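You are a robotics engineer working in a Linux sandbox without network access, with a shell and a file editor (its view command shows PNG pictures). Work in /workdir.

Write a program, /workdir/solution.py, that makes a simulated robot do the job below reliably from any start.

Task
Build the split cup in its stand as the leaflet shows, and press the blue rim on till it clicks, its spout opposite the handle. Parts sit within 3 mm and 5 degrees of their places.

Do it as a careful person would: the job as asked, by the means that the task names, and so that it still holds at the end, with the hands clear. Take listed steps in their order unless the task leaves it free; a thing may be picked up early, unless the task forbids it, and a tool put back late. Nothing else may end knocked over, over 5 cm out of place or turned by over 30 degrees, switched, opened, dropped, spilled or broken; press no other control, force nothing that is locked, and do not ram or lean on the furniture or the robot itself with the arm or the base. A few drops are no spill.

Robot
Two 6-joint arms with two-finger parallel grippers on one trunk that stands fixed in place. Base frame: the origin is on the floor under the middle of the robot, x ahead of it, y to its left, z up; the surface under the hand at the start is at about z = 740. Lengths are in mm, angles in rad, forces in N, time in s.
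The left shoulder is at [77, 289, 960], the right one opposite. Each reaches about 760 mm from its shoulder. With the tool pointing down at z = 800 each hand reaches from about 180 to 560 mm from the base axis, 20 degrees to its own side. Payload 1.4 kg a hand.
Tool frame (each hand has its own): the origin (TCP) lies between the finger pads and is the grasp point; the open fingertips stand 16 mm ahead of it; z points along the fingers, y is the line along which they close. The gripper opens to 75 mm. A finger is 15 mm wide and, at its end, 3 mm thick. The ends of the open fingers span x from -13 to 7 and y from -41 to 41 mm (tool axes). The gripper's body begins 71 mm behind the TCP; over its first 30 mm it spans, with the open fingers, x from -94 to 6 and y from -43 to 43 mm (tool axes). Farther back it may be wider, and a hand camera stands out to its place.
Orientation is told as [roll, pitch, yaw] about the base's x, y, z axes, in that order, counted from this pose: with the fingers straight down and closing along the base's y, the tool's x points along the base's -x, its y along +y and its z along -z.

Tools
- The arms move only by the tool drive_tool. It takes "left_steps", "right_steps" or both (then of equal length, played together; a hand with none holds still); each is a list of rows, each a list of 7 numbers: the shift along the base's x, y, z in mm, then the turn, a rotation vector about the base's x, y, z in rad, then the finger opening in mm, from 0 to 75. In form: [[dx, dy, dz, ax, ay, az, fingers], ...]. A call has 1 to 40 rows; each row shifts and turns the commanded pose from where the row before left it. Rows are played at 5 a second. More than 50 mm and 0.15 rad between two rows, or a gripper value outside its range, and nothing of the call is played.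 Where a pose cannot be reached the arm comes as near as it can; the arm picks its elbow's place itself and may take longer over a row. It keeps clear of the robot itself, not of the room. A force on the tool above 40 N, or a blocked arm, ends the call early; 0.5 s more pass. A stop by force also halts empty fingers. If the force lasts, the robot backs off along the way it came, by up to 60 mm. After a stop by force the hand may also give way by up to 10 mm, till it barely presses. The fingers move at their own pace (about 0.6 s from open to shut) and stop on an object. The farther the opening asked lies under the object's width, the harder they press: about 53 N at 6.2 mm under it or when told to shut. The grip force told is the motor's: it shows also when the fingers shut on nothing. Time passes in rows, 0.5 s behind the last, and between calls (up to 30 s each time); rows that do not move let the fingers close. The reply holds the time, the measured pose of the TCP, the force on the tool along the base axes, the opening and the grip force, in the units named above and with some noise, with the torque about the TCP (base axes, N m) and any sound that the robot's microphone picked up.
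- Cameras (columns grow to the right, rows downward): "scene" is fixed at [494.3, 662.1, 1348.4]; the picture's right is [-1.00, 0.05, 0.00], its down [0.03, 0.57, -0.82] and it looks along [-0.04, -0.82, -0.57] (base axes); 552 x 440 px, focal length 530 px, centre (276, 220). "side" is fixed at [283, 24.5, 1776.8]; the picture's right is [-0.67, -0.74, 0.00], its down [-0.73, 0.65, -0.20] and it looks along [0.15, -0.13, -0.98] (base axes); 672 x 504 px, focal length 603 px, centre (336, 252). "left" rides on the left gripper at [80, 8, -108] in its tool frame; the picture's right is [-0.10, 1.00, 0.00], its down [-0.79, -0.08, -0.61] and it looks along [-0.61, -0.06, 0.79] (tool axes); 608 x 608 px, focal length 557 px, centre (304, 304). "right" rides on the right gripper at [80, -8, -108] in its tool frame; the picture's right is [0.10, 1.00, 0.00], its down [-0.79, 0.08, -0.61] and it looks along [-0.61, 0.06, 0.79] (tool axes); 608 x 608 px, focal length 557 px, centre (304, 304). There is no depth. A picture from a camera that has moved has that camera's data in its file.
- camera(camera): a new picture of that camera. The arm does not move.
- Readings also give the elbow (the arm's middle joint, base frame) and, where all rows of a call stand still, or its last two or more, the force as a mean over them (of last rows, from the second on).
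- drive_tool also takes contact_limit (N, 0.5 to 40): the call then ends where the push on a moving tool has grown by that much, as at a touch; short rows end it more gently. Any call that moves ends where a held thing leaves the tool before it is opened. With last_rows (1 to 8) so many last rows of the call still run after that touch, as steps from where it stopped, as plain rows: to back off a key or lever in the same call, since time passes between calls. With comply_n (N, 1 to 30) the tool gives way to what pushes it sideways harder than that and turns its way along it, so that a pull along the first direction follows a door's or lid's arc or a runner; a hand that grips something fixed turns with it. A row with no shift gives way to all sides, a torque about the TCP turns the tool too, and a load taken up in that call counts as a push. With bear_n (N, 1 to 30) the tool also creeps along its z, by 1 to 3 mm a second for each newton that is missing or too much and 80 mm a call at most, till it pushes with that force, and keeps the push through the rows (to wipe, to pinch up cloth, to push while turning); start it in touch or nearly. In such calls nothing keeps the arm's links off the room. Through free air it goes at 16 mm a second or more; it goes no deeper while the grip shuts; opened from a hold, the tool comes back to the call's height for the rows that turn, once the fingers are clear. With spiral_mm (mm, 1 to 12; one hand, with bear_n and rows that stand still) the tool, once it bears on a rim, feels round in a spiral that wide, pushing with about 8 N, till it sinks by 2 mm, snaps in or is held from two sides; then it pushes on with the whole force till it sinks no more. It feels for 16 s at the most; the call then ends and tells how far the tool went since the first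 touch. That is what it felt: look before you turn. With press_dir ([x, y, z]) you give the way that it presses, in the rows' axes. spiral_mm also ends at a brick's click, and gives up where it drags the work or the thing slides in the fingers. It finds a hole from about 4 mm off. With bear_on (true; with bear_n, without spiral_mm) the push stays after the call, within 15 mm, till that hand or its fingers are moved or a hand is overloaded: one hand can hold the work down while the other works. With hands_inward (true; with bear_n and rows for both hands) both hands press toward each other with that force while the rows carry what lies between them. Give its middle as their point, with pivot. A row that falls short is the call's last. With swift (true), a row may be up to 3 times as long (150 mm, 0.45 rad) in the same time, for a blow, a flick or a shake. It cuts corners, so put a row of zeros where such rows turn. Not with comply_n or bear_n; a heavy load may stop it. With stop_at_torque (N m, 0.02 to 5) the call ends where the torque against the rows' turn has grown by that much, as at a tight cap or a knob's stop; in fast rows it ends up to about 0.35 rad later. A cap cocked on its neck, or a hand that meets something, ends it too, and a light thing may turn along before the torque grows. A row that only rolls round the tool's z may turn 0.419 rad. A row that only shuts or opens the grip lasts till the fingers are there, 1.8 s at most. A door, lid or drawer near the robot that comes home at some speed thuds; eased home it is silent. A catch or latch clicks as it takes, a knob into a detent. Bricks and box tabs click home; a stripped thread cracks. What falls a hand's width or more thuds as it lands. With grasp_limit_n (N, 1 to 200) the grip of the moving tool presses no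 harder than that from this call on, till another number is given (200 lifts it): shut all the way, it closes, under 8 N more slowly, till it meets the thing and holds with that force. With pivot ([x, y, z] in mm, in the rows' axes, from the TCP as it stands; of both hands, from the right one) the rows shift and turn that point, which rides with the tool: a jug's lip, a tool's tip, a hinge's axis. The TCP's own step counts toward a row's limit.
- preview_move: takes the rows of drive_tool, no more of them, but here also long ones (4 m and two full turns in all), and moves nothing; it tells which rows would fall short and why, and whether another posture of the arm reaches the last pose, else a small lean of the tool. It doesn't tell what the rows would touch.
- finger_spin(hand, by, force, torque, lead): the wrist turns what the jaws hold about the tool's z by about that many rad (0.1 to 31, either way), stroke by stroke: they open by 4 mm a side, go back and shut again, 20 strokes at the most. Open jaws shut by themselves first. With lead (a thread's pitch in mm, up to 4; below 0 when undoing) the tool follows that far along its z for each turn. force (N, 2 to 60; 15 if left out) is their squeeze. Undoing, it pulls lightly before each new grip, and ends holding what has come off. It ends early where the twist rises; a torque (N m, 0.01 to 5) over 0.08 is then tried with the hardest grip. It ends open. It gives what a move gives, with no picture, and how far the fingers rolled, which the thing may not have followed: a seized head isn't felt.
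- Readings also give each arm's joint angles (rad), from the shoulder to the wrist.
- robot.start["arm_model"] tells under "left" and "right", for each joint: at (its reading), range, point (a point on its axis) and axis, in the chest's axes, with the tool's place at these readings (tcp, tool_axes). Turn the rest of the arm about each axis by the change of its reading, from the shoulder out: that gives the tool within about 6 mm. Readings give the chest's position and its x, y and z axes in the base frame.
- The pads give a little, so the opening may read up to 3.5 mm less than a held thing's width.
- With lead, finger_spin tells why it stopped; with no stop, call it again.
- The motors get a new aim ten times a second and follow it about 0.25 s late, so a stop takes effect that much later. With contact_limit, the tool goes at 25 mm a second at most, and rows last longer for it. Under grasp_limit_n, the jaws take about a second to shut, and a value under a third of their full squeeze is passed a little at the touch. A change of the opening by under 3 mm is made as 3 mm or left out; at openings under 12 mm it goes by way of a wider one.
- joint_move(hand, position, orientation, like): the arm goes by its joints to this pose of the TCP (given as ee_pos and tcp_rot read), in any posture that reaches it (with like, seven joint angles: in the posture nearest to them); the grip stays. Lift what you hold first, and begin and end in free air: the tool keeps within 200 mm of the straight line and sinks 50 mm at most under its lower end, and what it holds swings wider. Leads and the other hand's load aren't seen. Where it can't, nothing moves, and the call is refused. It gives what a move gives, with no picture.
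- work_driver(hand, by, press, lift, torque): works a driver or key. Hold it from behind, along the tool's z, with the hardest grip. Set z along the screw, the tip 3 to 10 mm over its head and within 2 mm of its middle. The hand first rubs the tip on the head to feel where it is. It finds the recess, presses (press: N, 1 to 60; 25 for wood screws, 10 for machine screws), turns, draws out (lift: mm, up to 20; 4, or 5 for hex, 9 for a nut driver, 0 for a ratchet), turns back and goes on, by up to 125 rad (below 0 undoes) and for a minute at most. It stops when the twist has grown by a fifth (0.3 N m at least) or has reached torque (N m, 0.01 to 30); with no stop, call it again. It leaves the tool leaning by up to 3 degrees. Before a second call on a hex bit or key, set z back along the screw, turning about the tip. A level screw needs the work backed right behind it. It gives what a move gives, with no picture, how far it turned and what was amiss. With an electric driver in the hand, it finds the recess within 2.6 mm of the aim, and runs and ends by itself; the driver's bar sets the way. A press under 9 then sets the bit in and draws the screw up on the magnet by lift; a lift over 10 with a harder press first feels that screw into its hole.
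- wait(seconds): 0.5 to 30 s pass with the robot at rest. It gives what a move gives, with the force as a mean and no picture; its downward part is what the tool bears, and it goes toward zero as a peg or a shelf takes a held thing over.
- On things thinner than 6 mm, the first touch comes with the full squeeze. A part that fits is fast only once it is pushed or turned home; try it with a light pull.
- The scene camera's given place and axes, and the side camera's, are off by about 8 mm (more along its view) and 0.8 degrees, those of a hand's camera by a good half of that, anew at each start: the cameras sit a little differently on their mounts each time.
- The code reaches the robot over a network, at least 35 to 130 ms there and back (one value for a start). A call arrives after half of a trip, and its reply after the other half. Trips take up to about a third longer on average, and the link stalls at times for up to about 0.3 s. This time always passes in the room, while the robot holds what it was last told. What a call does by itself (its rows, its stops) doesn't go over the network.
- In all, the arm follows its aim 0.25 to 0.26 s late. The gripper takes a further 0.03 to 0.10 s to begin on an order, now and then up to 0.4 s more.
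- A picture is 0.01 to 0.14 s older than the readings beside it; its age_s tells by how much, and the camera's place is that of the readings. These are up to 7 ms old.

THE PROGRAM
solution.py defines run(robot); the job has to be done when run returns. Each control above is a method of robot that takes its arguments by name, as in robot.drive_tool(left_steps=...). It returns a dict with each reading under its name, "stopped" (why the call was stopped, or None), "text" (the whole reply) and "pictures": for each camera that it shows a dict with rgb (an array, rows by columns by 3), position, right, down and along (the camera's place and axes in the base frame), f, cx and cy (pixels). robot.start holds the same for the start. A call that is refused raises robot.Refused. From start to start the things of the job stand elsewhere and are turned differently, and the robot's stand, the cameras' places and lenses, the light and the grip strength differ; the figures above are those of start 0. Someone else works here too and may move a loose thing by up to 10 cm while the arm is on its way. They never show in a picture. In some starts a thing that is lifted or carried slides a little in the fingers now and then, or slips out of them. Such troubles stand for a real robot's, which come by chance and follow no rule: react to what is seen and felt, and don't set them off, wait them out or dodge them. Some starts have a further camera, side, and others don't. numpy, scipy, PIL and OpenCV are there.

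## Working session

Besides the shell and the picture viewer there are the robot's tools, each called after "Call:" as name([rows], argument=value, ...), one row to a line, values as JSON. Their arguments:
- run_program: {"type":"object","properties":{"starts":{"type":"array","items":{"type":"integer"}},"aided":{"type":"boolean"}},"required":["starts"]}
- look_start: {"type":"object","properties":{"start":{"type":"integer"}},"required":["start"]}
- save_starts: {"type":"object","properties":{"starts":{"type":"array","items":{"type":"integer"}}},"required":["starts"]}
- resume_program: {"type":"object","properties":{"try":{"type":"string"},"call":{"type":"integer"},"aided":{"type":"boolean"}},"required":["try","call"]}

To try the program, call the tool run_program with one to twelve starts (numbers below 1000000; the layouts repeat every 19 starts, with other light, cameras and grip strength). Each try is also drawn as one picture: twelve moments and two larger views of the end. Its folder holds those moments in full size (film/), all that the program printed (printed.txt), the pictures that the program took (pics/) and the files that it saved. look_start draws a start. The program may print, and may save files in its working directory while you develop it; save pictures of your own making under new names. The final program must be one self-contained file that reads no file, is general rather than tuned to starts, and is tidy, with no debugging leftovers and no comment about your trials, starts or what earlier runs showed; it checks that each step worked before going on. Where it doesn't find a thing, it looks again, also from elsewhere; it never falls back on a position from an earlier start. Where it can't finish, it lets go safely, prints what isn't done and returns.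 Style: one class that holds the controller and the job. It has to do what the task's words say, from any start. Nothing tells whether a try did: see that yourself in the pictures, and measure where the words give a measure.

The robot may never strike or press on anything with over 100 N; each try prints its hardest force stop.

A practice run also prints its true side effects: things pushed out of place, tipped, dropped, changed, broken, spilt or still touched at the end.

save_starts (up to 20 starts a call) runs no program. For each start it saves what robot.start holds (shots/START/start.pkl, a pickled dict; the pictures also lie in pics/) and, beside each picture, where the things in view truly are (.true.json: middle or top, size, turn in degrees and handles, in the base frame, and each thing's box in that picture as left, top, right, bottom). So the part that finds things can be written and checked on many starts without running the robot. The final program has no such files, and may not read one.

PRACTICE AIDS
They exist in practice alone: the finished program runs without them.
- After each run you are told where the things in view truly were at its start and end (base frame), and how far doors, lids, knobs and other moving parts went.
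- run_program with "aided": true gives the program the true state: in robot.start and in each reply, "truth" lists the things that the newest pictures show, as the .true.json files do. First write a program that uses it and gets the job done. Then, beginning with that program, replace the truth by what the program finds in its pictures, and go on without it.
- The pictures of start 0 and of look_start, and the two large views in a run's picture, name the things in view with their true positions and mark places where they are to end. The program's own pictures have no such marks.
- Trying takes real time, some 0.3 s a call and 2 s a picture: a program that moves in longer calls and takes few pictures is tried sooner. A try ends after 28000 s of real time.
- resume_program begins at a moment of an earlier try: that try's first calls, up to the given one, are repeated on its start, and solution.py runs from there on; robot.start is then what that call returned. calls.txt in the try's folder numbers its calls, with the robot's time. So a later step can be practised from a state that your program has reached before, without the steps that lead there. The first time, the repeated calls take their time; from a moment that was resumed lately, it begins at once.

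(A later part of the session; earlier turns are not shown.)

```bash
cd /workdir && cat src/f_job.py && cat src/a_geometry.py
```

```text
    # ------------------------------------------------------------ finding things

    def middle(self, name):
        return carry(self.where(name), SOLIDS[name]["middle"])

    def look(self, camera, *names):
        """Take a picture and fit some things to it. Gives the view, with what was seen of each."""
        view = self.view(camera)
        view["seen"] = {name: self.sight(view, name) for name in names if name in self.local}
        return view

    def outlooks(self, near=None):
        """Views to search in: those of the fixed cameras, then the hands' from over the table, nearest first."""
        for camera in self.fixed:
            yield self.look(camera, "stand", "board")
        spots = [np.array([x, y, TABLE_TOP]) for x in (520, 350) for y in (100, -100, 300, -300, 480, -480)]
        if near is not None:
            spots = [np.r_[near[:2], TABLE_TOP], *sorted(spots, key=lambda spot: np.linalg.norm(spot - near))]
        for spot in spots:
            hand = "left" if spot[1] > 0 else "right"
            if not self.held(hand) and self.watch(hand, spot, Z - 0.3 * X, 400):
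                yield self.look(hand, "stand", "board")
        self.withdraw()
        for camera in self.fixed:
            yield self.look(camera, "stand", "board")

    def confirm(self, name):
        """Look for a thing from close by, round where it was last, from up to three sides till it is seen clearly."""
        place, last = self.middle(name), self.where(name, "board")
        centre = pose(SOLIDS[name]["middle"], last[:3, :3].T)
        hints = [("board", last, doubt(3, 0.05, centre)), ("board", pose(-25 * Z) @ last, doubt((8, 8, 20), 0.2, centre))]
        hand = "left" if place[1] > 0 else "right"
        if np.linalg.norm(self.where(f"{OTHER[hand]} tool")[:3, 3] - place) < 200:
            self.retire(OTHER[hand])
        for wish in ((-0.5, 0.4 * SIDES[hand], 1), (-0.6, -0.5 * SIDES[hand], 1), (-1, 0, 0.8)):
            if self.watch(hand, place, wish, 290):
                view = self.look(hand, *(other for other in ("stand", "cup", "rim", "board") if other != name))
                if self.search(view, name, hints):
                    return True
        self.forget(name)
        return False

    def find(self, name, near=None):
        """Find a thing anew, looking first near a place if one is given."""
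        if not any(self.search(view, name) and self.confirm(name) for view in self.outlooks(near)):
            raise RuntimeError(f"the {name} was not found")

    def survey(self):
        """Find the board and the parts, and learn the arms' errors by looking at them from several sides."""
        for hand in SIDES:
            self.calibrate(hand)
        if not any(self.search_board(view) for view in self.outlooks()):
            raise RuntimeError("the stand was not found")
        self.withdraw()
        for camera in self.fixed:
            view = self.look(camera, "stand", "board")
            self.search_racks(view)
            for name in ("cup", "rim", "handle"):
                if name not in self.local:
                    self.search(view, name)
        for hand, side in SIDES.items():
            for aside, wish, distance in ((40, (-0.6, 0.3, 1), 420), (190, (-0.5, 0.5, 1), 380), (90, (-1, 0, 0.8), 360)):
                if self.watch(hand, self.middle("stand") + aside * side * Y, np.multiply(wish, (1, side, 1)), distance):
                    self.search_racks(self.look(hand, "stand", "board", "rim", *DIVIDERS))
        for name in ("cup", "rim", "handle"):
            if not (name in self.local and self.confirm(name)):
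                self.find(name)
        for name in DIVIDERS:
            if name not in self.local:
                self.find(name)

    # ------------------------------------------------------------ choosing grips

    def merits(self, name, frames, lift, taking):
        """How well each hand holds a part by each grip, for each of its poses; minus infinity where it cannot."""
        grips = GRIPS[name]
        sharp, wide, narrow = self.relief(name)
        tools = np.array(frames)[:, None] @ np.array([grip["tool"] for grip in grips])
        result = np.full((len(frames), len(SIDES), len(grips)), -np.inf)
        for side, hand in enumerate(SIDES):
            ends = np.array([self.joints_of(hand, np.array([row, pose(lift * Z) @ row])) for row in tools])
            joints, spare = ends[:, 0], np.array([slack(hand, pair).min(0) for pair in ends])
            for index in np.flatnonzero((spare > 0.03).any(0)):
                grip, usable = grips[index], (np.flatnonzero(spare[:, index] > 0.03), index)
                fingers, body = (carry(tools[usable], points)
                                 for points in hand_points(grip["opening"] if taking else grip["width"] + 4))
                bulk = np.concatenate([body, *arm_bodies(hand, joints[usable])], 1)
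                merit = (grip["merit"] / 2 - 0.6 * np.exp(-spare[usable] / 0.1) - 0.1 * (headroom(wide, fingers) < -12)
                         - 0.3 * np.exp(-np.maximum(headroom(wide, bulk), -20) / 20))
                graze = np.maximum(-np.minimum(headroom(narrow, bulk) / 2 - 3, headroom(sharp, fingers) + 2), 0)
                result[usable[0], side, index] = np.where(graze < 3, merit - 0.6 * graze, -np.inf)
        return result

    def free_spots(self, name, rests):
        """Poses in which a part may be put down on the open table, to be taken anew."""
        level = TABLE_TOP - carry(self.where(None, "board"), RELIEF_GRID)[..., 2] - BOARD_THICKNESS
        room = cv2.distanceTransform((self.relief(name)[0] < level + 3).astype(np.uint8), cv2.DIST_L2, 3) * RELIEF_CELL
        radius = np.linalg.norm(np.sort(np.ptp(SOLIDS[name]["corners"], axis=0))[1:]) / 2
        places = carry(self.where("board"), [(x, BOARD_OUTLINE[0][1] - radius - 14, -BOARD_THICKNESS)
                                             for x in range(-240, 241, 80)])
        return [flat_pose(*place, yaw) @ rest for place in places[room[relief_cells(places)] > radius]
                for yaw in np.radians(np.arange(0, 360, 30)) for rest in rests]

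    def plan(self, name, tried):
        """The hand and the grip to take a part with, and a pose to put it down in first if it cannot go straight.

        Grips count for less if they are like those that a hand has tried in vain.
        """
        parent, goal, depth = GOALS[name]
        flips = np.array([pose(), HALF_TURN] if name in DIVIDERS else [pose()])
        here = self.merits(name, self.where(name) @ flips, max(self.climb(name), LEAST_LIFT), True)
        for hand, grip in tried:
            likeness = np.array([(other["tool"] * grip["tool"])[:3, :3].sum() for other in GRIPS[name]]) - 3
            here[:, list(SIDES).index(hand)] -= 0.2 * np.exp(10 * likeness)
        there = self.merits(name, [self.where(parent) @ goal], depth + 15, False)[0]
        merit, spot = here + there, None
        if merit.max() < -0.8:
            spots = self.free_spots(name, RESTS[name][:3])
            between = self.merits(name, spots, LEAST_LIFT, True)
            onward = (between + there).max((1, 2))
            onward = np.maximum(onward, (between + (between + onward[:, None, None]).max(0)).max((1, 2)) - 0.5)
            detours = here + (between + onward[:, None, None])[:, None] - 0.5
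            if detours.max() > merit.max():
                index = detours.max((1, 2, 3)).argmax()
                merit, spot = detours[index], spots[index]
        if not np.isfinite(merit.max()):
            raise RuntimeError(f"the {name} cannot be taken as it lies")
        flip, side, index = np.unravel_index(merit.argmax(), merit.shape)
        jacobian = adjoint(flips[flip]) @ self.relate(name, self.parent[name])[1]
        self.assume(name, self.parent[name], self.local[name] @ flips[flip], 0.0, jacobian)
        return list(SIDES)[side], GRIPS[name][index], spot

    def climb(self, name):
        """How far a part has to be lifted to clear what stands round it."""
        return min(12 - headroom(self.relief(name)[1], carry(self.where(name), SOLIDS[name]["points"])), 120)
"""Builds the split cup in its stand: cup, wide, medium and narrow dividers, handle, rim.

Lengths are in mm, angles in rad, forces in N. Poses are 4 x 4 matrices. A twist is a small shift and turn in the
frame that it moves.
"""
import itertools

import cv2
import numpy as np
from scipy.optimize import linear_sum_assignment
from scipy.spatial import cKDTree
from scipy.spatial.transform import Rotation

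X, Y, Z = np.eye(3)


# ---------------------------------------------------------------- rigid poses

def turn(vector):
    return cv2.Rodrigues(np.asarray(vector, float))[0]


def pose(place=(0, 0, 0), rotation=None):
    result = np.eye(4)
    result[:3, 3] = place
    if rotation is not None:
        result[:3, :3] = rotation
    return result


def flat_pose(x, y, z, yaw):
    return pose((x, y, z), turn(yaw * Z))


def inverse(frame):
    return pose(-frame[:3, :3].T @ frame[:3, 3], frame[:3, :3].T)


def carry(frames, points):
    """Points moved by one pose or by a stack of poses."""
    moved = np.asarray(points, float) @ np.swapaxes(frames[..., :3, :3], -1, -2)
    return moved + (frames[..., :3, 3] if np.ndim(points) == 1 else frames[..., None, :3, 3])


def twist(steps):
    """The poses of one twist or of a stack of twists."""
    steps = np.array(steps, float)
    result = np.tile(np.eye(4), steps.shape[:-1] + (1, 1))
    result[..., :3, :3] = Rotation.from_rotvec(steps[..., 3:]).as_matrix()
    result[..., :3, 3] = steps[..., :3]
    return result


def untwist(frame):
    return np.r_[frame[:3, 3], Rotation.from_matrix(frame[:3, :3]).as_rotvec()]


def adjoint(frame):
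    """Maps a twist of a frame to the same twist of its parent."""
    rotation = frame[:3, :3]
    return np.block([[rotation, np.cross(frame[:3, 3], rotation.T).T], [np.zeros((3, 3)), rotation]])


def doubt(shift, angle, frame=None):
    """The covariance of a twist from its standard deviations along and about the axes of a child frame."""
    root = np.diag(np.r_[np.broadcast_to(shift, 3), np.broadcast_to(angle, 3)].astype(float))
    if frame is not None:
        root = adjoint(frame) @ root
    return root @ root.T


def blend(first, last, shares):
    """Poses on the straight way between two poses."""
    return first @ twist(np.outer(shares, untwist(inverse(first) @ last)))


def unit(vectors):
    vectors = np.asarray(vectors, float)
    return vectors / (np.linalg.norm(vectors, axis=-1, keepdims=True) + 1e-12)


# ---------------------------------------------------------------- shapes

def loft(rings, tube=False, weight=1.0, creases=1.0):
    """A solid skinned over anticlockwise rings: its triangles, and its edges with the normals on both sides."""
    rings = np.asarray(rings, float)
    low = rings if tube else rings[:-1]
    high = np.roll(rings, -1, 0) if tube else rings[1:]
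    low2, high2 = np.roll(low, -1, 1), np.roll(high, -1, 1)
    normal = unit(np.cross(high2 - low, high - low2))
    faces = [np.stack(corners, 2).reshape(-1, 3, 3) for corners in ((low, low2, high2), (low, high2, high))]
    if tube:
        before, after = np.roll(normal, 1, 0), normal
    else:
        ends = []
        for ring in (rings[0][::-1], rings[-1]):
            faces.append(np.stack([np.broadcast_to(ring[0], ring[2:].shape), ring[1:-1], ring[2:]], 1))
            ends.append(np.broadcast_to(unit(np.cross(ring, np.roll(ring, -1, 0)).sum(0)), (1,) + ring.shape))
        before, after = np.concatenate([ends[0], normal]), np.concatenate([normal, ends[1]])
    edges = np.concatenate([np.stack([rings, np.roll(rings, -1, 1), before, after], 2).reshape(-1, 4, 3),
                            np.stack([low, high, normal, np.roll(normal, 1, 1)], 2).reshape(-1, 4, 3)])
    return {"faces": np.concatenate(faces), "edges": edges,
            "weights": np.tile([weight, weight * creases], (len(edges), 1))}


def oval(a, b, z, count=48):
    angle = np.arange(count) * 2 * np.pi / count
    return np.c_[a * np.cos(angle), b * np.sin(angle), np.full(count, float(z))]


def oblong(xs, ys, z):
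    (x0, x1), (y0, y1) = sorted(xs), sorted(ys)
    return [(x0, y0, z), (x1, y0, z), (x1, y1, z), (x0, y1, z)]


def block(xs, ys, zs, **options):
    return loft([oblong(xs, ys, z) for z in zs], **options)


def bevelled(xs, ys, zs, bevel):
    rings = []
    for inset, z in ((bevel, zs[0]), (0, zs[0] + bevel), (0, zs[1] - bevel), (bevel, zs[1])):
        x0, x1, y0, y1 = xs[0] + inset, xs[1] - inset, ys[0] + inset, ys[1] - inset
        rings.append([(x0 + bevel, y0, z), (x1 - bevel, y0, z), (x1, y0 + bevel, z), (x1, y1 - bevel, z),
                      (x1 - bevel, y1, z), (x0 + bevel, y1, z), (x0, y1 - bevel, z), (x0, y0 + bevel, z)])
    return loft(rings, creases=0)


def join(*solids, colour=None, spacing=9.0):
    """One solid out of several, with its corners, its middle and points spread over its edges."""
    whole = {key: np.concatenate([solid[key] for solid in solids]) for key in ("faces", "edges", "weights")}
    corners = np.unique(whole["edges"][:, 0], axis=0)
    points = np.concatenate([np.linspace(a, b, 2 + int(np.linalg.norm(b - a) / spacing))
                             for a, b in whole["edges"][:, :2]])
    points = points[np.unique(np.round(points / spacing), axis=0, return_index=True)[1]]
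    return {**whole, "colour": colour, "corners": corners, "points": points,
            "middle": (corners.min(0) + corners.max(0)) / 2}


def cup_solid():
    parts = [loft([oval(67, 55, 0), oval(67, 55, CUP_TOP), oval(64, 52, CUP_TOP), oval(64, 52, CUP_FLOOR)]),
             loft([oblong((-11.3, 11.3), (-70, -54), 31), oblong((-11.3, 11.3), (-70, -54), 65),
                   oblong((-9.5, 9.5), (-68, -59.6), 65), oblong((-9.5, 9.5), (-68, -59.6), 34)])]
    for slot, inner in ((0, 45.3), (22, 42.2), (-22, 42.2), (44, 29.2), (-44, 29.2)):
        for side, end in itertools.product((-1, 1), repeat=2):
            ys = (end * inner, end * (52.5 * np.sqrt(1 - ((slot + 2.6 * side) / 64.5) ** 2)))
            rib, tip = (slot + 1.8 * side, slot + 3.4 * side), (slot + 3.1 * side, slot + 3.4 * side)
            parts.append(loft([oblong(rib, ys, CUP_FLOOR), oblong(rib, ys, 78), oblong(tip, ys, 80.7)], weight=0.3))
    return join(*parts, colour="grey")


def stand_solid():
    collar = loft([oval(76.6, 64.3, 16), oval(76.6, 64.3, 28.7), oval(71.3, 59, 28.7), oval(68.3, 56.1, 23.5),
                   oval(68.3, 56.1, STAND_FLOOR)], tube=True)
    collar["weights"][collar["edges"][:, :2, 2].max(1) < 20] = 0.3
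    return join(block((-85, 85), (-72.3, 72.3), (0.6, 15.5), creases=0.1), collar, colour="grey")


def board_solid():
    """The board with its racks and its post. Its origin lies on its top, under the stand."""
    racks = [block((x + 1.8 * side, x + 8 * side), (RACK_Y - 25, RACK_Y + 25), (0, 22), weight=0.5, creases=0.3)
             for x in RACK_XS for side in (-1, 1)]
    return join(block(*zip(*BOARD_OUTLINE), (-BOARD_THICKNESS, 0), weight=0.3, creases=0.5), *racks,
                block((-341.5, -318.5), (13, 27), (0, 66), weight=0.5, creases=0.3), colour="wood")


def divider_solid(width, colour):
    def plate(*levels):
        return loft([oblong((-1.2, 1.2), (-half, half), z) for half, z in levels], creases=0)
    half = width / 2
    tab = plate((14, 78), (14, 101), (10, 105))
    tab["weights"][:4] = 0
    return join(plate((half - 4, 0), (half, 5.5), (half, 79)), tab, colour=colour)


def handle_solid():
    return join(bevelled((-8, 8), (-23.5, -10.2), (-36, 35), 1.8), bevelled((-8, 8), (-22.5, 23.2), (22.6, 36), 1.5),
                bevelled((-7.9, 7.9), (17.5, 23.6), (-9.8, 24.6), 0.6), colour="black", spacing=5.0)


def rim_solid():
    parts = [loft([oval(72, 60, 0), oval(72, 60, 11.8), oval(70, 58, 12.8), oval(60.8, 48.8, 12.8),
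                   oval(60.8, 48.8, 9.8), oval(69, 57, 9.8), oval(69, 57, 0)], tube=True, creases=0.15)]
    lip = np.array([(-34.8, 46, 13.3), (34.8, 46, 13.3), (11.8, 87, 28.6), (-11.8, 87, 28.6)])
    parts.append(loft([lip - 2 * Z, lip], creases=0.2))
    wall = np.array([[(32.5, 46, 13.3), (34.8, 46, 13.3), (11.8, 87, 28.6), (9.5, 87, 28.6)],
                     [(31.8, 42, 24.8), (34.1, 42, 24.8), (12, 85.5, 31.5), (9.7, 85.5, 31.5)]])
    parts += [loft(rings, weight=0.5, creases=0.3) for rings in (wall, wall[:, ::-1] * (-1, 1, 1))]
    return join(*parts, colour="blue")


def hand_solid(opening, swell=0.0):
    """The gripper in its tool frame. Only the fingers' edges are fit to pictures."""
    parts = [block((-95, 8), (-46, 46), (-88, -56), weight=0), block((-71, -17), (-27, 27), (-200, -88), weight=0)]
    for side in (-1, 1):
        parts.append(loft([oblong((back - swell, front + swell), (side * (opening / 2 + inner - swell * (opening > 20)),
                                                                 side * (opening / 2 + outer + swell)), z + swell)
                           for z, back, front, inner, outer in FINGER], creases=0))
    return {"colour": "black", "middle": np.zeros(3),
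            **{key: np.concatenate([part[key] for part in parts]) for key in parts[0]}}


TABLE_TOP = 740
BOARD_OUTLINE, BOARD_THICKNESS = ((-410, -115), (410, 215)), 9
STAND_FLOOR = 18
CUP_FLOOR, CUP_TOP = 3, 84
RACK_XS, RACK_Y = (150, 190, 230, 270, 310), -35
# Sections of a finger: z, its two edges in x, its inner and outer face in y.
FINGER = ((-57, -90, 3.1, 4.7, 27), (-46, -84, 3.8, 3.6, 24.5), (-28, -45, 4.7, 2, 16), (-10, -28, 5.7, 0.6, 7.5),
          (13, -8, 7, 0, 2.6), (16, -4, 5.5, 0.1, 2.4))
DIVIDERS = {"wide divider": (102, "yellow"), "first medium divider": (95, "teal"),
            "second medium divider": (95, "teal"), "first narrow divider": (71, "pink"),
            "second narrow divider": (71, "pink")}
SOLIDS = {"board": board_solid(), "stand": stand_solid(), "cup": cup_solid(), "handle": handle_solid(),
          "rim": rim_solid(), **{name: divider_solid(*kind) for name, kind in DIVIDERS.items()}}
```

```bash
cd /workdir && cat src/z_dev.py && cat build.py ed.py t_plan.py && cat s_sync.py
```

```text
# ================================================================ DEV ONLY
import pickle, time, traceback, os
np.set_printoptions(precision=1, suppress=True, linewidth=200)
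K = np.repeat((1, 1000), 3)
DEV = {"n": 0, "calls": 0, "moves": [], "fits": [], "truth": None, "depth": 0, "pending": [], "states": {}}
TRUE = {"cup": "split cup", "rim": "spout rim", "handle": "cup handle", "stand": "cup stand", "board": "split cup board"}


def say(*a):
    with open("log.txt", "a") as f:
        print(" " * DEV["depth"], *a, file=f)


def overlay(b, view, scale=1):
    im = view["rgb"][..., ::-1].copy()
    edge = cv2.morphologyEx(view["free"], cv2.MORPH_GRADIENT, np.ones((2, 2), np.uint8)) > 0
    im[edge] = (255, 255, 0)
    for name, r in view["fits"].items():
        solid = SOLIDS.get(name)
        if solid is None:
            continue
        o = outline(view, solid, r["frame"], spacing=5)
        for p in project(view, carry(r["frame"], o["points"])):
            cv2.circle(im, (int(p[0] * 16), int(p[1] * 16)), 12, (0, 255, 0) if r["good"] else (0, 0, 255), -1, cv2.LINE_AA, 4)
    return im


class Spy:
    def __init__(self, robot):
        self.r, self.start, self.Refused = robot, robot.start, robot.Refused

    def __getattr__(self, name):
        def call(**k):
            reply = getattr(self.r, name)(**k)
            DEV["calls"] += 1
            if name == "camera":
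                DEV["picture"] = reply["pictures"][k["camera"]]
            if reply.get("truth"):
                DEV["truth"] = reply["truth"]
            extra = [l for l in reply["text"].split("\n") if not l.startswith(("left_", "right_", "chest", "time", "stopped", "stops so far")) and "joints allow" not in l]
            if name != "camera" and (reply["stopped"] or extra):
                say("!!", DEV["calls"], reply["stopped"], extra)
            return reply
        return call


class Dev(CupBuilder):
    def flush(self, keep=0):
        while len(DEV["pending"]) > keep:
            v = DEV["pending"].pop(0)
            cv2.imwrite(f"o{v['n']:03d}_{v['camera']}.jpg", overlay(self, v), [1, 88])

    def view(self, camera, picture=None):
        self.flush(3)
        v = super().view(camera, picture)
        DEV["n"] += 1
        v.update(n=DEV["n"], fits={}, rgb=(picture or DEV["picture"])["rgb"])
        DEV["pending"].append(v)
        DEV["fits"].append({"n": v["n"], "call": DEV["calls"], "camera": camera, "parent": dict(self.parent), "local": dict(self.local), "offsets": dict(self.offsets), "joints": dict(self.joints),
                            "reply": {k: x for k, x in self.reply.items() if k != "pictures"}, "fits": v["fits"], "cov": self.covariance.astype(np.float32), "white": self.white[camera],
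                            "picture": {k: x for k, x in (picture or DEV["picture"]).items() if k != "rgb"}})
        return v

    def examine(self, view, name, solid=None):
        r = super().examine(view, name, solid)
        DEV["last"] = (view, name)
        return r

    def accept(self, r):
        good = super().accept(r)
        view, name = DEV["last"]
        if r and "n" in view:
            view["fits"][name] = {"frame": r["frame"], "good": good}
            sh = adjoint(inverse(pose(SOLIDS[name]["middle"]))) @ r["shift"] if name in SOLIDS else r["shift"]
            say(f"o{view['n']} {view['camera']} {name} {'ok' if good else 'BAD'} q{r['quality']:.2f} e{r['evidence']:.0f} s{r.get('surprise', 0):.0f}", (sh * K).round(1))
        return good

    def play(self, commands):
        q0, c0 = dict(self.joints), dict(self.command)
        r = super().play(commands)
        for hand in commands:
            DEV["moves"].append((hand, q0[hand], c0[hand], np.array(commands[hand]), self.joints[hand], self.reply[hand + "_contact_force"], self.width(hand), DEV["calls"]))
        return r

    def true(self, name):
        ts = [t for t in DEV["truth"] or [] if t["name"] == TRUE.get(name, " ".join(name.split()[-2:]))]
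        if not ts or name not in self.local:
            return ""
        t = min(ts, key=lambda t: np.linalg.norm(t["centre"] - self.middle(name)))
        return f"true {t['centre']} {t['yaw']} {t['tilt']} err {self.middle(name) - t['centre']}"

    def state(self):
        return pickle.dumps({k: v for k, v in self.__dict__.items() if k not in ("robot", "reply")})


def trace(name, before=None, after=None):
    old = getattr(Dev, name)

    def new(self, *a, **k):
        if before:
            say(f"> {name} c{DEV['calls']} t{self.reply['time']:.0f}", before(self, *a, **k))
            DEV["states"][DEV["calls"]] = self.state()
        DEV["depth"] += bool(before)
        try:
            r = old(self, *a, **k)
        finally:
            DEV["depth"] -= bool(before)
        if after:
            out = after(self, r, *a, **k)
            if out is not None:
                say(f"< {name}", out)
        return r
    setattr(Dev, name, new)


def grip_text(s, r, name, *a):
    T = s.where(name) @ r[1]["tool"]
    return f"{r[0]} grip{[g is r[1] for g in GRIPS[name]].index(True)} dir {(T[:3, 2] * 100).round()} spot {None if r[2] is None else r[2][:3].round(1).tolist()}"


for _n in ("place", "take", "insert", "put_down", "find", "confirm", "press_home"):
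    if hasattr(Dev, _n):
        trace(_n, lambda s, n, *a, **k: n, lambda s, r, n, *a, **k: f"{r} {s.middle(n) if n in s.local else None} {s.true(n)}")
trace("survey", lambda s: "", lambda s, r: f"{s.offsets['left'] * 1000} {s.offsets['right'] * 1000}")
trace("plan", None, grip_text)
trace("reach", None, lambda s, r, h, t, g, **k: f"c{DEV['calls']} {s.miss(h, t, g)}")
trace("straight", None, lambda s, r, h, t, step=0, free=True: None if free else f"c{DEV['calls']} {t[:3, 3] - s.where(h + ' tool')[:3, 3]} F{s.reply[h + '_contact_force']}")
trace("travel", None, lambda s, r, *a, **k: None if r else f"FAILED {a}")
trace("watch", None, lambda s, r, *a: None if r else f"FAILED {a[:4]}")
trace("set_fingers", None, lambda s, r, h, o: f"{h} {o} -> {s.width(h)} {s.reply[h + '_grip_force']}" if o < 75 else None)
trace("holds", None, lambda s, r, h, *a: f"{r} w{s.width(h)} off {s.offset(s.held(h)) * K if s.held(h) else None} {s.true(s.held(h)) if s.held(h) else ''}")
trace("inspect", None, lambda s, r, n, *a: f"{r} off {s.offset(n) * K if n in s.local else None} {s.true(n)}")
trace("set_aside", lambda s, *a: "", None)
trace("bear", None, lambda s, r, hs, f: f"{f} {[s.reply[h + '_contact_force'] for h in hs]}")
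trace("let_go", lambda s, *a: "", None)


def run(robot):
    t0 = time.process_time()
    if RESUME:
        b = Dev.__new__(Dev)
        b.__dict__.update(pickle.loads(RESUME[1]))
        b.robot, b.reply = Spy(robot), robot.start
        DEV["calls"] = RESUME[0]
    else:
        b = Dev(Spy(robot))
    try:
        script(b)
    except Exception:
        print(traceback.format_exc()[-700:])
        say(traceback.format_exc())
    b.flush()
    pickle.dump({k: DEV[k] for k in ("moves", "states", "fits")}, open("dev.pkl", "wb"))
    print("done", b.done, "calls", DEV["calls"], "pics", DEV["n"], "cpu", round(time.process_time() - t0), "t", b.reply["time"])


def script(b):
    b.build()
"""build.py [dev [script.py [run call]]] -> solution.py (and lib.py, importable copy)"""
import sys,pickle,glob
s=''.join(open(f).read() for f in sorted(glob.glob('/workdir/src/[a-y]_*.py')))
if len(sys.argv)>1:
    s+=open('/workdir/src/z_dev.py').read()
    if len(sys.argv)>2: s+='\n\n'+open(sys.argv[2]).read()
    R=None
    if len(sys.argv)>4:
        c=int(sys.argv[4]); R=(c,pickle.load(open(f'/workdir/runs/{sys.argv[3]}/dev.pkl','rb'))['states'][c])
    s+=f'\nRESUME = {R!r}\n'
    open('/workdir/lib.py','w').write(s)
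open('/workdir/solution.py','w').write(s)
compile(s,'solution.py','exec')
def rep(f,a,b,n=1):
    p=f'/workdir/src/{f}.py'; s=open(p).read()
    assert s.count(a)>=1 and (n==0 or s.count(a)==n),(f,a,s.count(a))
    open(p,'w').write(s.replace(a,b))
def method(f,name,new):
    """replace a whole def (method or function) by new text"""
    import re
    p=f'/workdir/src/{f}.py'; s=open(p).read()
    m=re.search(r'^( *)def '+name+r'\(.*\n((\1 .*)?\n)*',s,re.M); assert m,name
    tail=len(m.group(0))-len(m.group(0).rstrip('\n'))
    new=new.strip('\n')
    open(p,'w').write(s[:m.start()]+(new+'\n'*tail if new else '')+s[m.end():])
exec(open('t_lib.py').read())
for n in map(int,sys.argv[1:]):
    f=f'v/st{n}.pkl'
    if not os.path.exists(f):
        r=R(); r.start=pickle.load(open(f'shots/{n}/start.pkl','rb'))
        b=CupBuilder(r)
        for cam in (('side','scene') if n in(5,6,9,13) else ('scene','side')):
            v=b.view(cam,r.start['pictures'][cam])
            if 'board' in b.local: b.sight(v,'stand'); b.sight(v,'board')
            elif not b.search_board(v): continue
            for k in('cup','rim','handle'):
                if k not in b.local: b.search(v,k)
            b.search_racks(v)
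        b.reply={k:x for k,x in b.reply.items() if k!='pictures'}; del b.robot
        pickle.dump(b.__dict__,open(f,'wb'))
    b=CupBuilder.__new__(CupBuilder); b.__dict__.update(pickle.load(open(f,'rb')))
    out=[]; t0=time.time()
    for name in GOALS:
        s=name.split()[-1][:3]+':' if name not in DIVIDERS else ''
        for k in range(5):
            if name not in b.local: break
            try: hand,grip,spot=b.plan(name,[])[:3]
            except RuntimeError: s+='NO'; break
            s+=hand[0].upper()
            if spot is None:
                s+=f"{b.merits(name,[b.where(GOALS[name][0])@GOALS[name][1]],GOALS[name][2]+15,False)[0,int(hand=='right'),[g is grip for g in GRIPS[name]].index(True)]:.1f}".replace('-0','') ; break
            b.assume(name,'board',inverse(b.where('board'))@spot,doubt(1,.01))
        b.assume(name,*GOALS[name][:2],doubt(1,.01)); out.append(s)
    print(n,*out,f'{time.time()-t0:.0f}s',flush=True)
def script(b):
    hand = "right"
    def wiggle(tag):
        L = []
        for s in (1, -1, 1, -1):
            q = b.command[hand] + s * 0.08 * np.array([1, -1, 1, -1, 1, 1])
            b.play({hand: list(np.linspace(b.command[hand], q, 5)[1:]) + [q]})
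            L.append(b.command[hand] - b.joints[hand])
        print(tag, (np.mean(L, 0) * 1000).round(), (np.std(L, 0) * 1000).round())
    wiggle("before")
    for k in range(2):
        q = b.read_joints(hand)
        r = b.robot.joint_move(hand=hand, position=b.reply[f"{hand}_ee_pos"], orientation=b.reply[f"{hand}_tcp_rot"], like=b.reply[f"{hand}_joint angles"])
        print(r["time"] - b.reply["time"], [l for l in r["text"].split("\n") if not l.startswith(("left", "right", "chest"))])
        b.absorb(r)
        print("moved", ((b.read_joints(hand) - q) * 1000).round())
        b.command[hand] = q
        wiggle("after")
    hand = "left"
    wiggle("left")
```

```bash
cd /workdir && cat src/b_vision.py && cat show.py t.py off2.py
```

```text
# ---------------------------------------------------------------- fitting shapes to pictures

COLOURS = {  # hue and its half width, range of saturation, range of brightness, how much an edge must leave the colour
    "yellow": (49, 16, 0.66, 2, 0.1, 9, 0.6),
    "teal": (170, 42, 0.15, 2, 0.05, 9, 0.6),
    "pink": (346, 26, 0.28, 2, 0.08, 9, 0.6),
    "blue": (222, 24, 0.22, 2, 0.04, 9, 0.6),
    "wood": (35, 14, 0.22, 0.80, 0.1, 9, 0.3),
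    "black": (0, 999, -1, 0.36, -1, 0.66, 0.6),
    "grey": (0, 999, -1, 0.33, 0.2, 9, 0.0),
}
GRAZING = 0.14  # a face seen more flatly than this loses its colour


def white_of(rgb):
    """The colour cast of a picture: the colour of its palest large areas, scaled to a mean of one."""
    pixels = cv2.resize(np.asarray(rgb), (96, 96), interpolation=cv2.INTER_AREA).reshape(-1, 3).astype(float)
    pixels = pixels[(pixels.min(1) > 35) & (pixels.max(1) < 245)]
    warmth = pixels[:, 0] / pixels[:, 2]
    low, high = np.percentile(warmth, (8, 35))
    white = pixels[(warmth >= low) & (warmth <= high)].mean(0)
    return white / white.mean()


def camera_pose(picture):
    axes = np.transpose([picture[key] for key in ("right", "down", "along")])
    return pose(picture["position"], Rotation.from_matrix(axes).as_matrix())


def make_view(camera, picture, white):
    """A picture made ready for fitting. Its 'free' pixels are those that the robot does not cover."""
    tone = cv2.GaussianBlur((picture["rgb"] / white).astype(np.float32), (0, 0), 0.7)
    light = tone.mean(2)
    return {"camera": camera, "f": float(picture["f"]),
            "centre": np.array([picture["cx"], picture["cy"]], np.float32) - 0.5,
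            "tone": np.dstack([light, tone[..., 0] - tone[..., 1], 1.5 * (tone[..., 2] - light)]),
            "hsv": cv2.cvtColor(tone / np.float32(np.percentile(tone[::4, ::4].max(2), 80) + 1), cv2.COLOR_RGB2HSV),
            "free": np.ones(light.shape, np.uint8)}


def colour_map(view, colour):
    """How well each pixel has a named colour, from 0 to 1."""
    if colour not in view:
        hue, width, pale, vivid, dark, bright, _ = COLOURS[colour]
        h, s, v = np.moveaxis(view["hsv"], 2, 0)
        view[colour] = np.clip(0.5 + np.minimum.reduce([
            (width - np.abs((h - hue + 180) % 360 - 180)) / 10, (s - pale) / 0.12, (vivid - s) / 0.12,
            (v - dark) / 0.06, (bright - v) / 0.25]), 0, 1).astype(np.float32)
    return view[colour]


def project(view, points):
    """Pixels of points given in the camera's frame."""
    return points[..., :2] / np.maximum(points[..., 2:], 5.0) * view["f"] + view["centre"]


def pixel_values(image, pixels, margin=0):
    """The values of an image at some pixels; zero outside it."""
    column, row = np.moveaxis(np.rint(pixels).astype(int), -1, 0)
    height, width = image.shape
    inside = (column >= margin) & (column < width - margin) & (row >= margin) & (row < height - margin)
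    return image[row * inside, column * inside] * inside


def cover(view, points):
    """Mark the pixels of a convex body, given in the camera's frame, as covered."""
    if points[:, 2].max() > 20:
        cv2.fillConvexPoly(view["free"], cv2.convexHull(np.rint(project(view, points)).astype(np.int32)), 0)


def hidden(points, faces):
    """Which points lie behind a triangle, all in the camera's frame."""
    sides = np.cross(np.roll(faces, -1, 1), np.roll(faces, -2, 1))
    volume = np.einsum("ij,ij->i", faces[:, 0], sides[:, 0])
    front = volume < -1e-3
    share = (sides[front] / volume[front, None, None]) @ points.T
    return ((share.min(1) > 0) & (share.sum(1) > 1 + 0.6 / np.linalg.norm(points, axis=1))).any(0)


def outline(view, solid, frame, others=(), spacing=6.0, masked=True):
    """Samples of the visible edges of a solid whose pose in the camera's frame is given."""
    edges = solid["edges"]
    least, most = np.sort(np.einsum("ijk,ik->ij", edges[:, 2:], unit(inverse(frame)[:3, 3] - edges[:, 0]))).T
    sharp = np.einsum("ij,ij->i", edges[:, 2], edges[:, 3]) < 0.93
    border = (most > GRAZING) & (least < GRAZING * sharp)
    weight = np.select([border, (most > 0) & (least < 0), sharp & (least > 0)],
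                       [solid["weights"][:, 0] * np.where(least < 0, 1, 0.6),
                        solid["weights"][:, 0] * np.where(sharp, 0.6, 1), solid["weights"][:, 1]])
    ends = carry(frame, edges[:, :2])
    pixels = project(view, ends)
    length = np.minimum(np.linalg.norm(pixels[:, 1] - pixels[:, 0], axis=1), 900) / spacing
    length *= (weight > 0) & (ends[:, :, 2].max(1) > 30)
    total = np.cumsum(length)
    marks = np.arange(0.5, total[-1])
    index = np.searchsorted(total, marks)
    share = ((total[index] - marks) / length[index])[:, None]
    points = edges[index, 0] * share + edges[index, 1] * (1 - share)
    seen = carry(frame, points)
    keep = seen[:, 2] > 30
    if masked:
        keep &= pixel_values(view["free"], project(view, seen), 3) > 0
    for other, place in ((solid, frame), *others):
        keep[keep] = ~hidden(seen[keep], carry(place, other["faces"]))
    index = index[keep]
    return {"points": points[keep], "along": unit(edges[index, 1] - edges[index, 0]), "weight": weight[index],
            "outward": edges[index, 2:].sum(1) * border[index, None], "colour": solid["colour"]}


def slopes(view, samples, frame):
    """Pixels and image normals of edge samples, and how they move along these with a twist of the solid."""
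    seen = carry(frame, samples["points"])
    pixels = project(view, seen)
    tangent = unit(project(view, carry(frame, samples["points"] + 0.1 * samples["along"])) - pixels)
    normal = np.c_[-tangent[:, 1], tangent[:, 0]]
    pull = np.c_[normal, -(normal * seen[:, :2]).sum(1) / seen[:, 2]] * view["f"] / seen[:, 2:] @ frame[:3, :3]
    sign = np.where((pull * samples["outward"]).sum(1) < 0, -1, 1)[:, None]
    return pixels, normal * sign, np.c_[pull, np.cross(samples["points"], pull)] * sign


def steps_near(view, samples, pixels, normal, reach):
    """Offsets and strengths (0 to 1) of the colour steps along each normal."""
    offsets = np.arange(-reach - 2, reach + 3, dtype=float)
    grid = pixels[:, None] + normal[:, None] * offsets[:, None]
    profile = np.mean([cv2.remap(view["tone"], (grid + aside * normal[:, None, ::-1] * (1, -1)).astype(np.float32),
                                 None, cv2.INTER_LINEAR, borderMode=cv2.BORDER_REPLICATE)
                       for aside in (-1.5, 0, 1.5)], 0)
    rise = np.linalg.norm(profile[:, 2:] - profile[:, :-2], axis=2)
    left, middle, right = rise[:, :-2], rise[:, 1:-1], rise[:, 2:]
    peak = (middle > left) & (middle >= right)
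    place = offsets[2:-2] + peak * 0.5 * (right - left) / np.maximum(2 * middle - left - right, 1e-6)
    floor = np.maximum(0.25 * cv2.dilate(middle, np.ones((1, 9))), 0.05 * (profile[:, 2:-2, 0] + 40))
    member = cv2.remap(colour_map(view, samples["colour"]), grid.astype(np.float32), None, cv2.INTER_LINEAR)
    gate = np.sqrt(np.abs(member[:, :-4] * (1 - COLOURS[samples["colour"]][-1] * member[:, 4:])))
    gate[~samples["outward"].any(1)] = 1
    return place, gate * peak * middle ** 2 / (middle ** 2 + floor ** 2)


def fit(view, solid, frame, mean, spread, others, spacing, reaches=(9, 5, 3)):
    """Pull a solid's pose in the camera's frame onto the picture's edges, given a mean and covariance for it."""
    prior = np.linalg.inv(spread)
    for reach in reaches:
        samples = outline(view, solid, frame, others, spacing)
        if len(samples["weight"]) < 10:
            return {"frame": mean, "quality": 0.0, "evidence": -np.inf}
        pixels, normal, jacobian = slopes(view, samples, frame)
        place, strength = steps_near(view, samples, pixels, normal, reach)
        offset, step = untwist(inverse(mean) @ frame), np.zeros(6)
        for width in np.geomspace(reach / 2.5, max(reach / 6, 0.8), 8):
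            odds = strength ** 2 * np.exp(-0.5 * ((place - (jacobian @ step)[:, None]) / width) ** 2)
            total = odds.sum(1) + 1e-9
            sure = total / (total + 0.15)
            weighted = jacobian.T * sure * samples["weight"] * spacing / (24 * width ** 2)
            step = np.linalg.solve(weighted @ jacobian + prior,
                                   weighted @ ((odds * place).sum(1) / total) - prior @ offset)
        frame = frame @ twist(step)
    surprise = (offset + step) @ prior @ (offset + step)
    return {"frame": frame, "quality": np.average(sure, weights=samples["weight"]), "surprise": surprise,
            "evidence": samples["weight"] @ (sure - 0.33) - 0.1 * surprise, "information": weighted @ jacobian}


def edge_maps(view, colour, blur):
    """The strength of edges beside a colour for eight directions, spread over so many pixels."""
    if (colour, blur) not in view:
        tone = cv2.GaussianBlur(view["tone"], (0, 0), 0.6)
        dx, dy = cv2.Sobel(tone, -1, 1, 0) / 4, cv2.Sobel(tone, -1, 0, 1) / 4
        xx, yy, xy = (dx * dx).sum(2), (dy * dy).sum(2), (dx * dy).sum(2)
        power = np.hypot(xx - yy, 2 * xy) / (tone[..., 0] + 40) ** 2
        strength = power / (power + 0.07 ** 2) * view["free"] * cv2.dilate(colour_map(view, colour), np.ones((3, 3)))
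        angle = np.arctan2(2 * xy, xx - yy)
        disc = cv2.getStructuringElement(cv2.MORPH_ELLIPSE, (2 * blur + 1,) * 2)
        maps = np.array([cv2.GaussianBlur(cv2.dilate(strength * np.exp(5 * (np.cos(angle - k * np.pi / 4) - 1)), disc),
                                          (0, 0), 0.6 * blur) for k in range(8)], np.float32)
        maps -= 0.4 * np.roll(maps, 4, 0)
        maps[:, view["free"] == 0] = 0.15
        view[colour, blur] = np.pad(maps, ((0, 0), (1, 1), (1, 1)), constant_values=0.15)
    return view[colour, blur]


def scores(view, samples, frames, blur, count=90):
    """How well edge samples lie on the picture's edges for each of many like poses in the camera's frame."""
    maps = edge_maps(view, samples["colour"], blur)
    total = np.cumsum(samples["weight"])
    chosen = np.searchsorted(total, (np.arange(count) + 0.5) / count * total[-1])
    normal = slopes(view, samples, frames[len(frames) // 2])[1][chosen]
    layer = np.rint(np.arctan2(normal[:, 1], normal[:, 0]) * 8 / np.pi).astype(int) % 8
    pixels = project(view, carry(frames, samples["points"][chosen]).astype(np.float32)) + 1.5
    column = np.clip(pixels[..., 0], 0, maps.shape[2] - 1).astype(np.int32)
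    row = np.clip(pixels[..., 1], 0, maps.shape[1] - 1).astype(np.int32)
    return maps[layer, row, column].mean(1)


def fit_near(view, solid, mean, spread, others=()):
    """The best fit of a solid within the doubt about its pose, or None where too little of it is in view."""
    spacing = np.clip(3 * view["f"] / max(np.linalg.norm(carry(mean, solid["middle"])), 50), 2, 6)
    samples = outline(view, solid, mean, others, spacing)
    if samples["weight"].sum() < 20:
        return None
    jacobian = slopes(view, samples, mean)[2]
    stray = np.sqrt(np.percentile(np.einsum("ij,jk,ik->i", jacobian, spread, jacobian), 90))
    starts = [mean]
    if stray > 2.5:
        random, root = np.random.default_rng(0), np.linalg.cholesky(spread)
        best = np.zeros((1, 6))
        for scale, blur, count in ((1.3, 7 if stray > 12 else 3, 6000), (0.4, 3, 3000), (0.15, 3, 2000)):
            draws = best[random.integers(len(best), size=count)] + scale * random.standard_normal((count, 6))
            score = scores(view, samples, mean @ twist(draws @ root.T), blur) - 0.001 * (draws ** 2).sum(1)
            best = draws[np.argsort(-score)[:20]]
        starts.append(mean @ twist(root @ best[0]))
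    return max((fit(view, solid, start, mean, spread, others, spacing) for start in starts),
               key=lambda result: result["evidence"])


def sweep(view, solid, ground, rests, places, keep=6):
    """The likeliest poses on a ground frame, seen from the camera, of a solid that lies in one of some ways."""
    found = []
    for rest in rests:
        middles = carry(ground, places + carry(rest, solid["middle"]) * Z)
        size = int(np.ptp(solid["corners"], axis=0).max() * view["f"] / max(np.median(middles[:, 2]), 200)) | 1
        share = cv2.blur(colour_map(view, solid["colour"]) * view["free"], (size, size))
        likely = places[(pixel_values(share, project(view, middles)) > 0.05) & (middles[:, 2] > 80)]
        tiles = np.unique(likely[:, :2] // 170, axis=0, return_inverse=True)[1].ravel()
        for tile, yaw in itertools.product(np.unique(tiles), np.radians(np.arange(0, 360, 10))):
            frames = np.tile(pose(rotation=turn(yaw * Z)) @ rest, ((tiles == tile).sum(), 1, 1))
            frames[:, :3, 3] += likely[tiles == tile]
            typical = ground @ frames.mean(0)
            scale = view["f"] / np.linalg.norm(typical[:3, 3])
            samples = outline(view, solid, typical, spacing=7 * scale, masked=False)
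            score = scores(view, samples, ground @ frames, int(np.clip(round(3.5 * scale), 1, 7)), 60)
            found.append((score.max(), frames[score.argmax()].copy()))
    best = []
    for _, frame in sorted(found, key=lambda pair: -pair[0]):
        if all(np.abs(carry(frame, solid["corners"]) - carry(other, solid["corners"])).max() > 25 for other in best):
            best.append(frame)
        if len(best) == keep:
            break
    return best
"""show.py run [regex to drop] : log.txt without good fits"""
import sys,glob,re
for d in sorted(glob.glob(f'/workdir/runs/{sys.argv[1]}*')):
    print('=====',d)
    on=len(sys.argv)<4
    for l in open(d+'/log.txt'):
        if not on and re.search(sys.argv[3],l): on=True
        if len(sys.argv)>4 and on and re.search(sys.argv[4],l): break
        if on and l.strip() and not re.search(sys.argv[2] if len(sys.argv)>2 else r' ok q',l):
            print(re.sub(r'(?<=\S) +',' ',l.rstrip()).replace('.0,',',').replace('.0]',']').replace(' divider','')[:200])
from off2 import *
import sys
np.set_printoptions(precision=3,suppress=True,linewidth=200)
d=pickle.load(open(f'runs/{sys.argv[1]}/dev.pkl','rb'))
for a,b in zip(map(int,sys.argv[2::2]),map(int,sys.argv[3::2])):
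    ev=[(m[7],f"move {m[0]} n{len(m[3])} cmd {m[3][-1]} got {m[4]} F{m[5]} tcp {tool_at(m[0],m[4])[:3,3].round(1)}") for m in d['moves'] if a<=m[7]<=b]
    ev+=[(f['call'],f"pic o{f['n']} {f['camera']} {f['joints'].get(f['camera'])} age {f['picture'].get('age_s')}") for f in d['fits'] if a<=f['call']<=b]
    for e in sorted(ev): print(*e)
    print()
import pickle,glob,lib
from lib import *
def state(run,call):
    d=pickle.load(open(glob.glob(f'runs/{run}')[0]+'/dev.pkl','rb'))
    b=CupBuilder.__new__(CupBuilder); b.__dict__.update(pickle.loads(d['states'][call]))
    b.reply=min(d['fits'],key=lambda f:abs(f['call']-call))['reply']; return b
```

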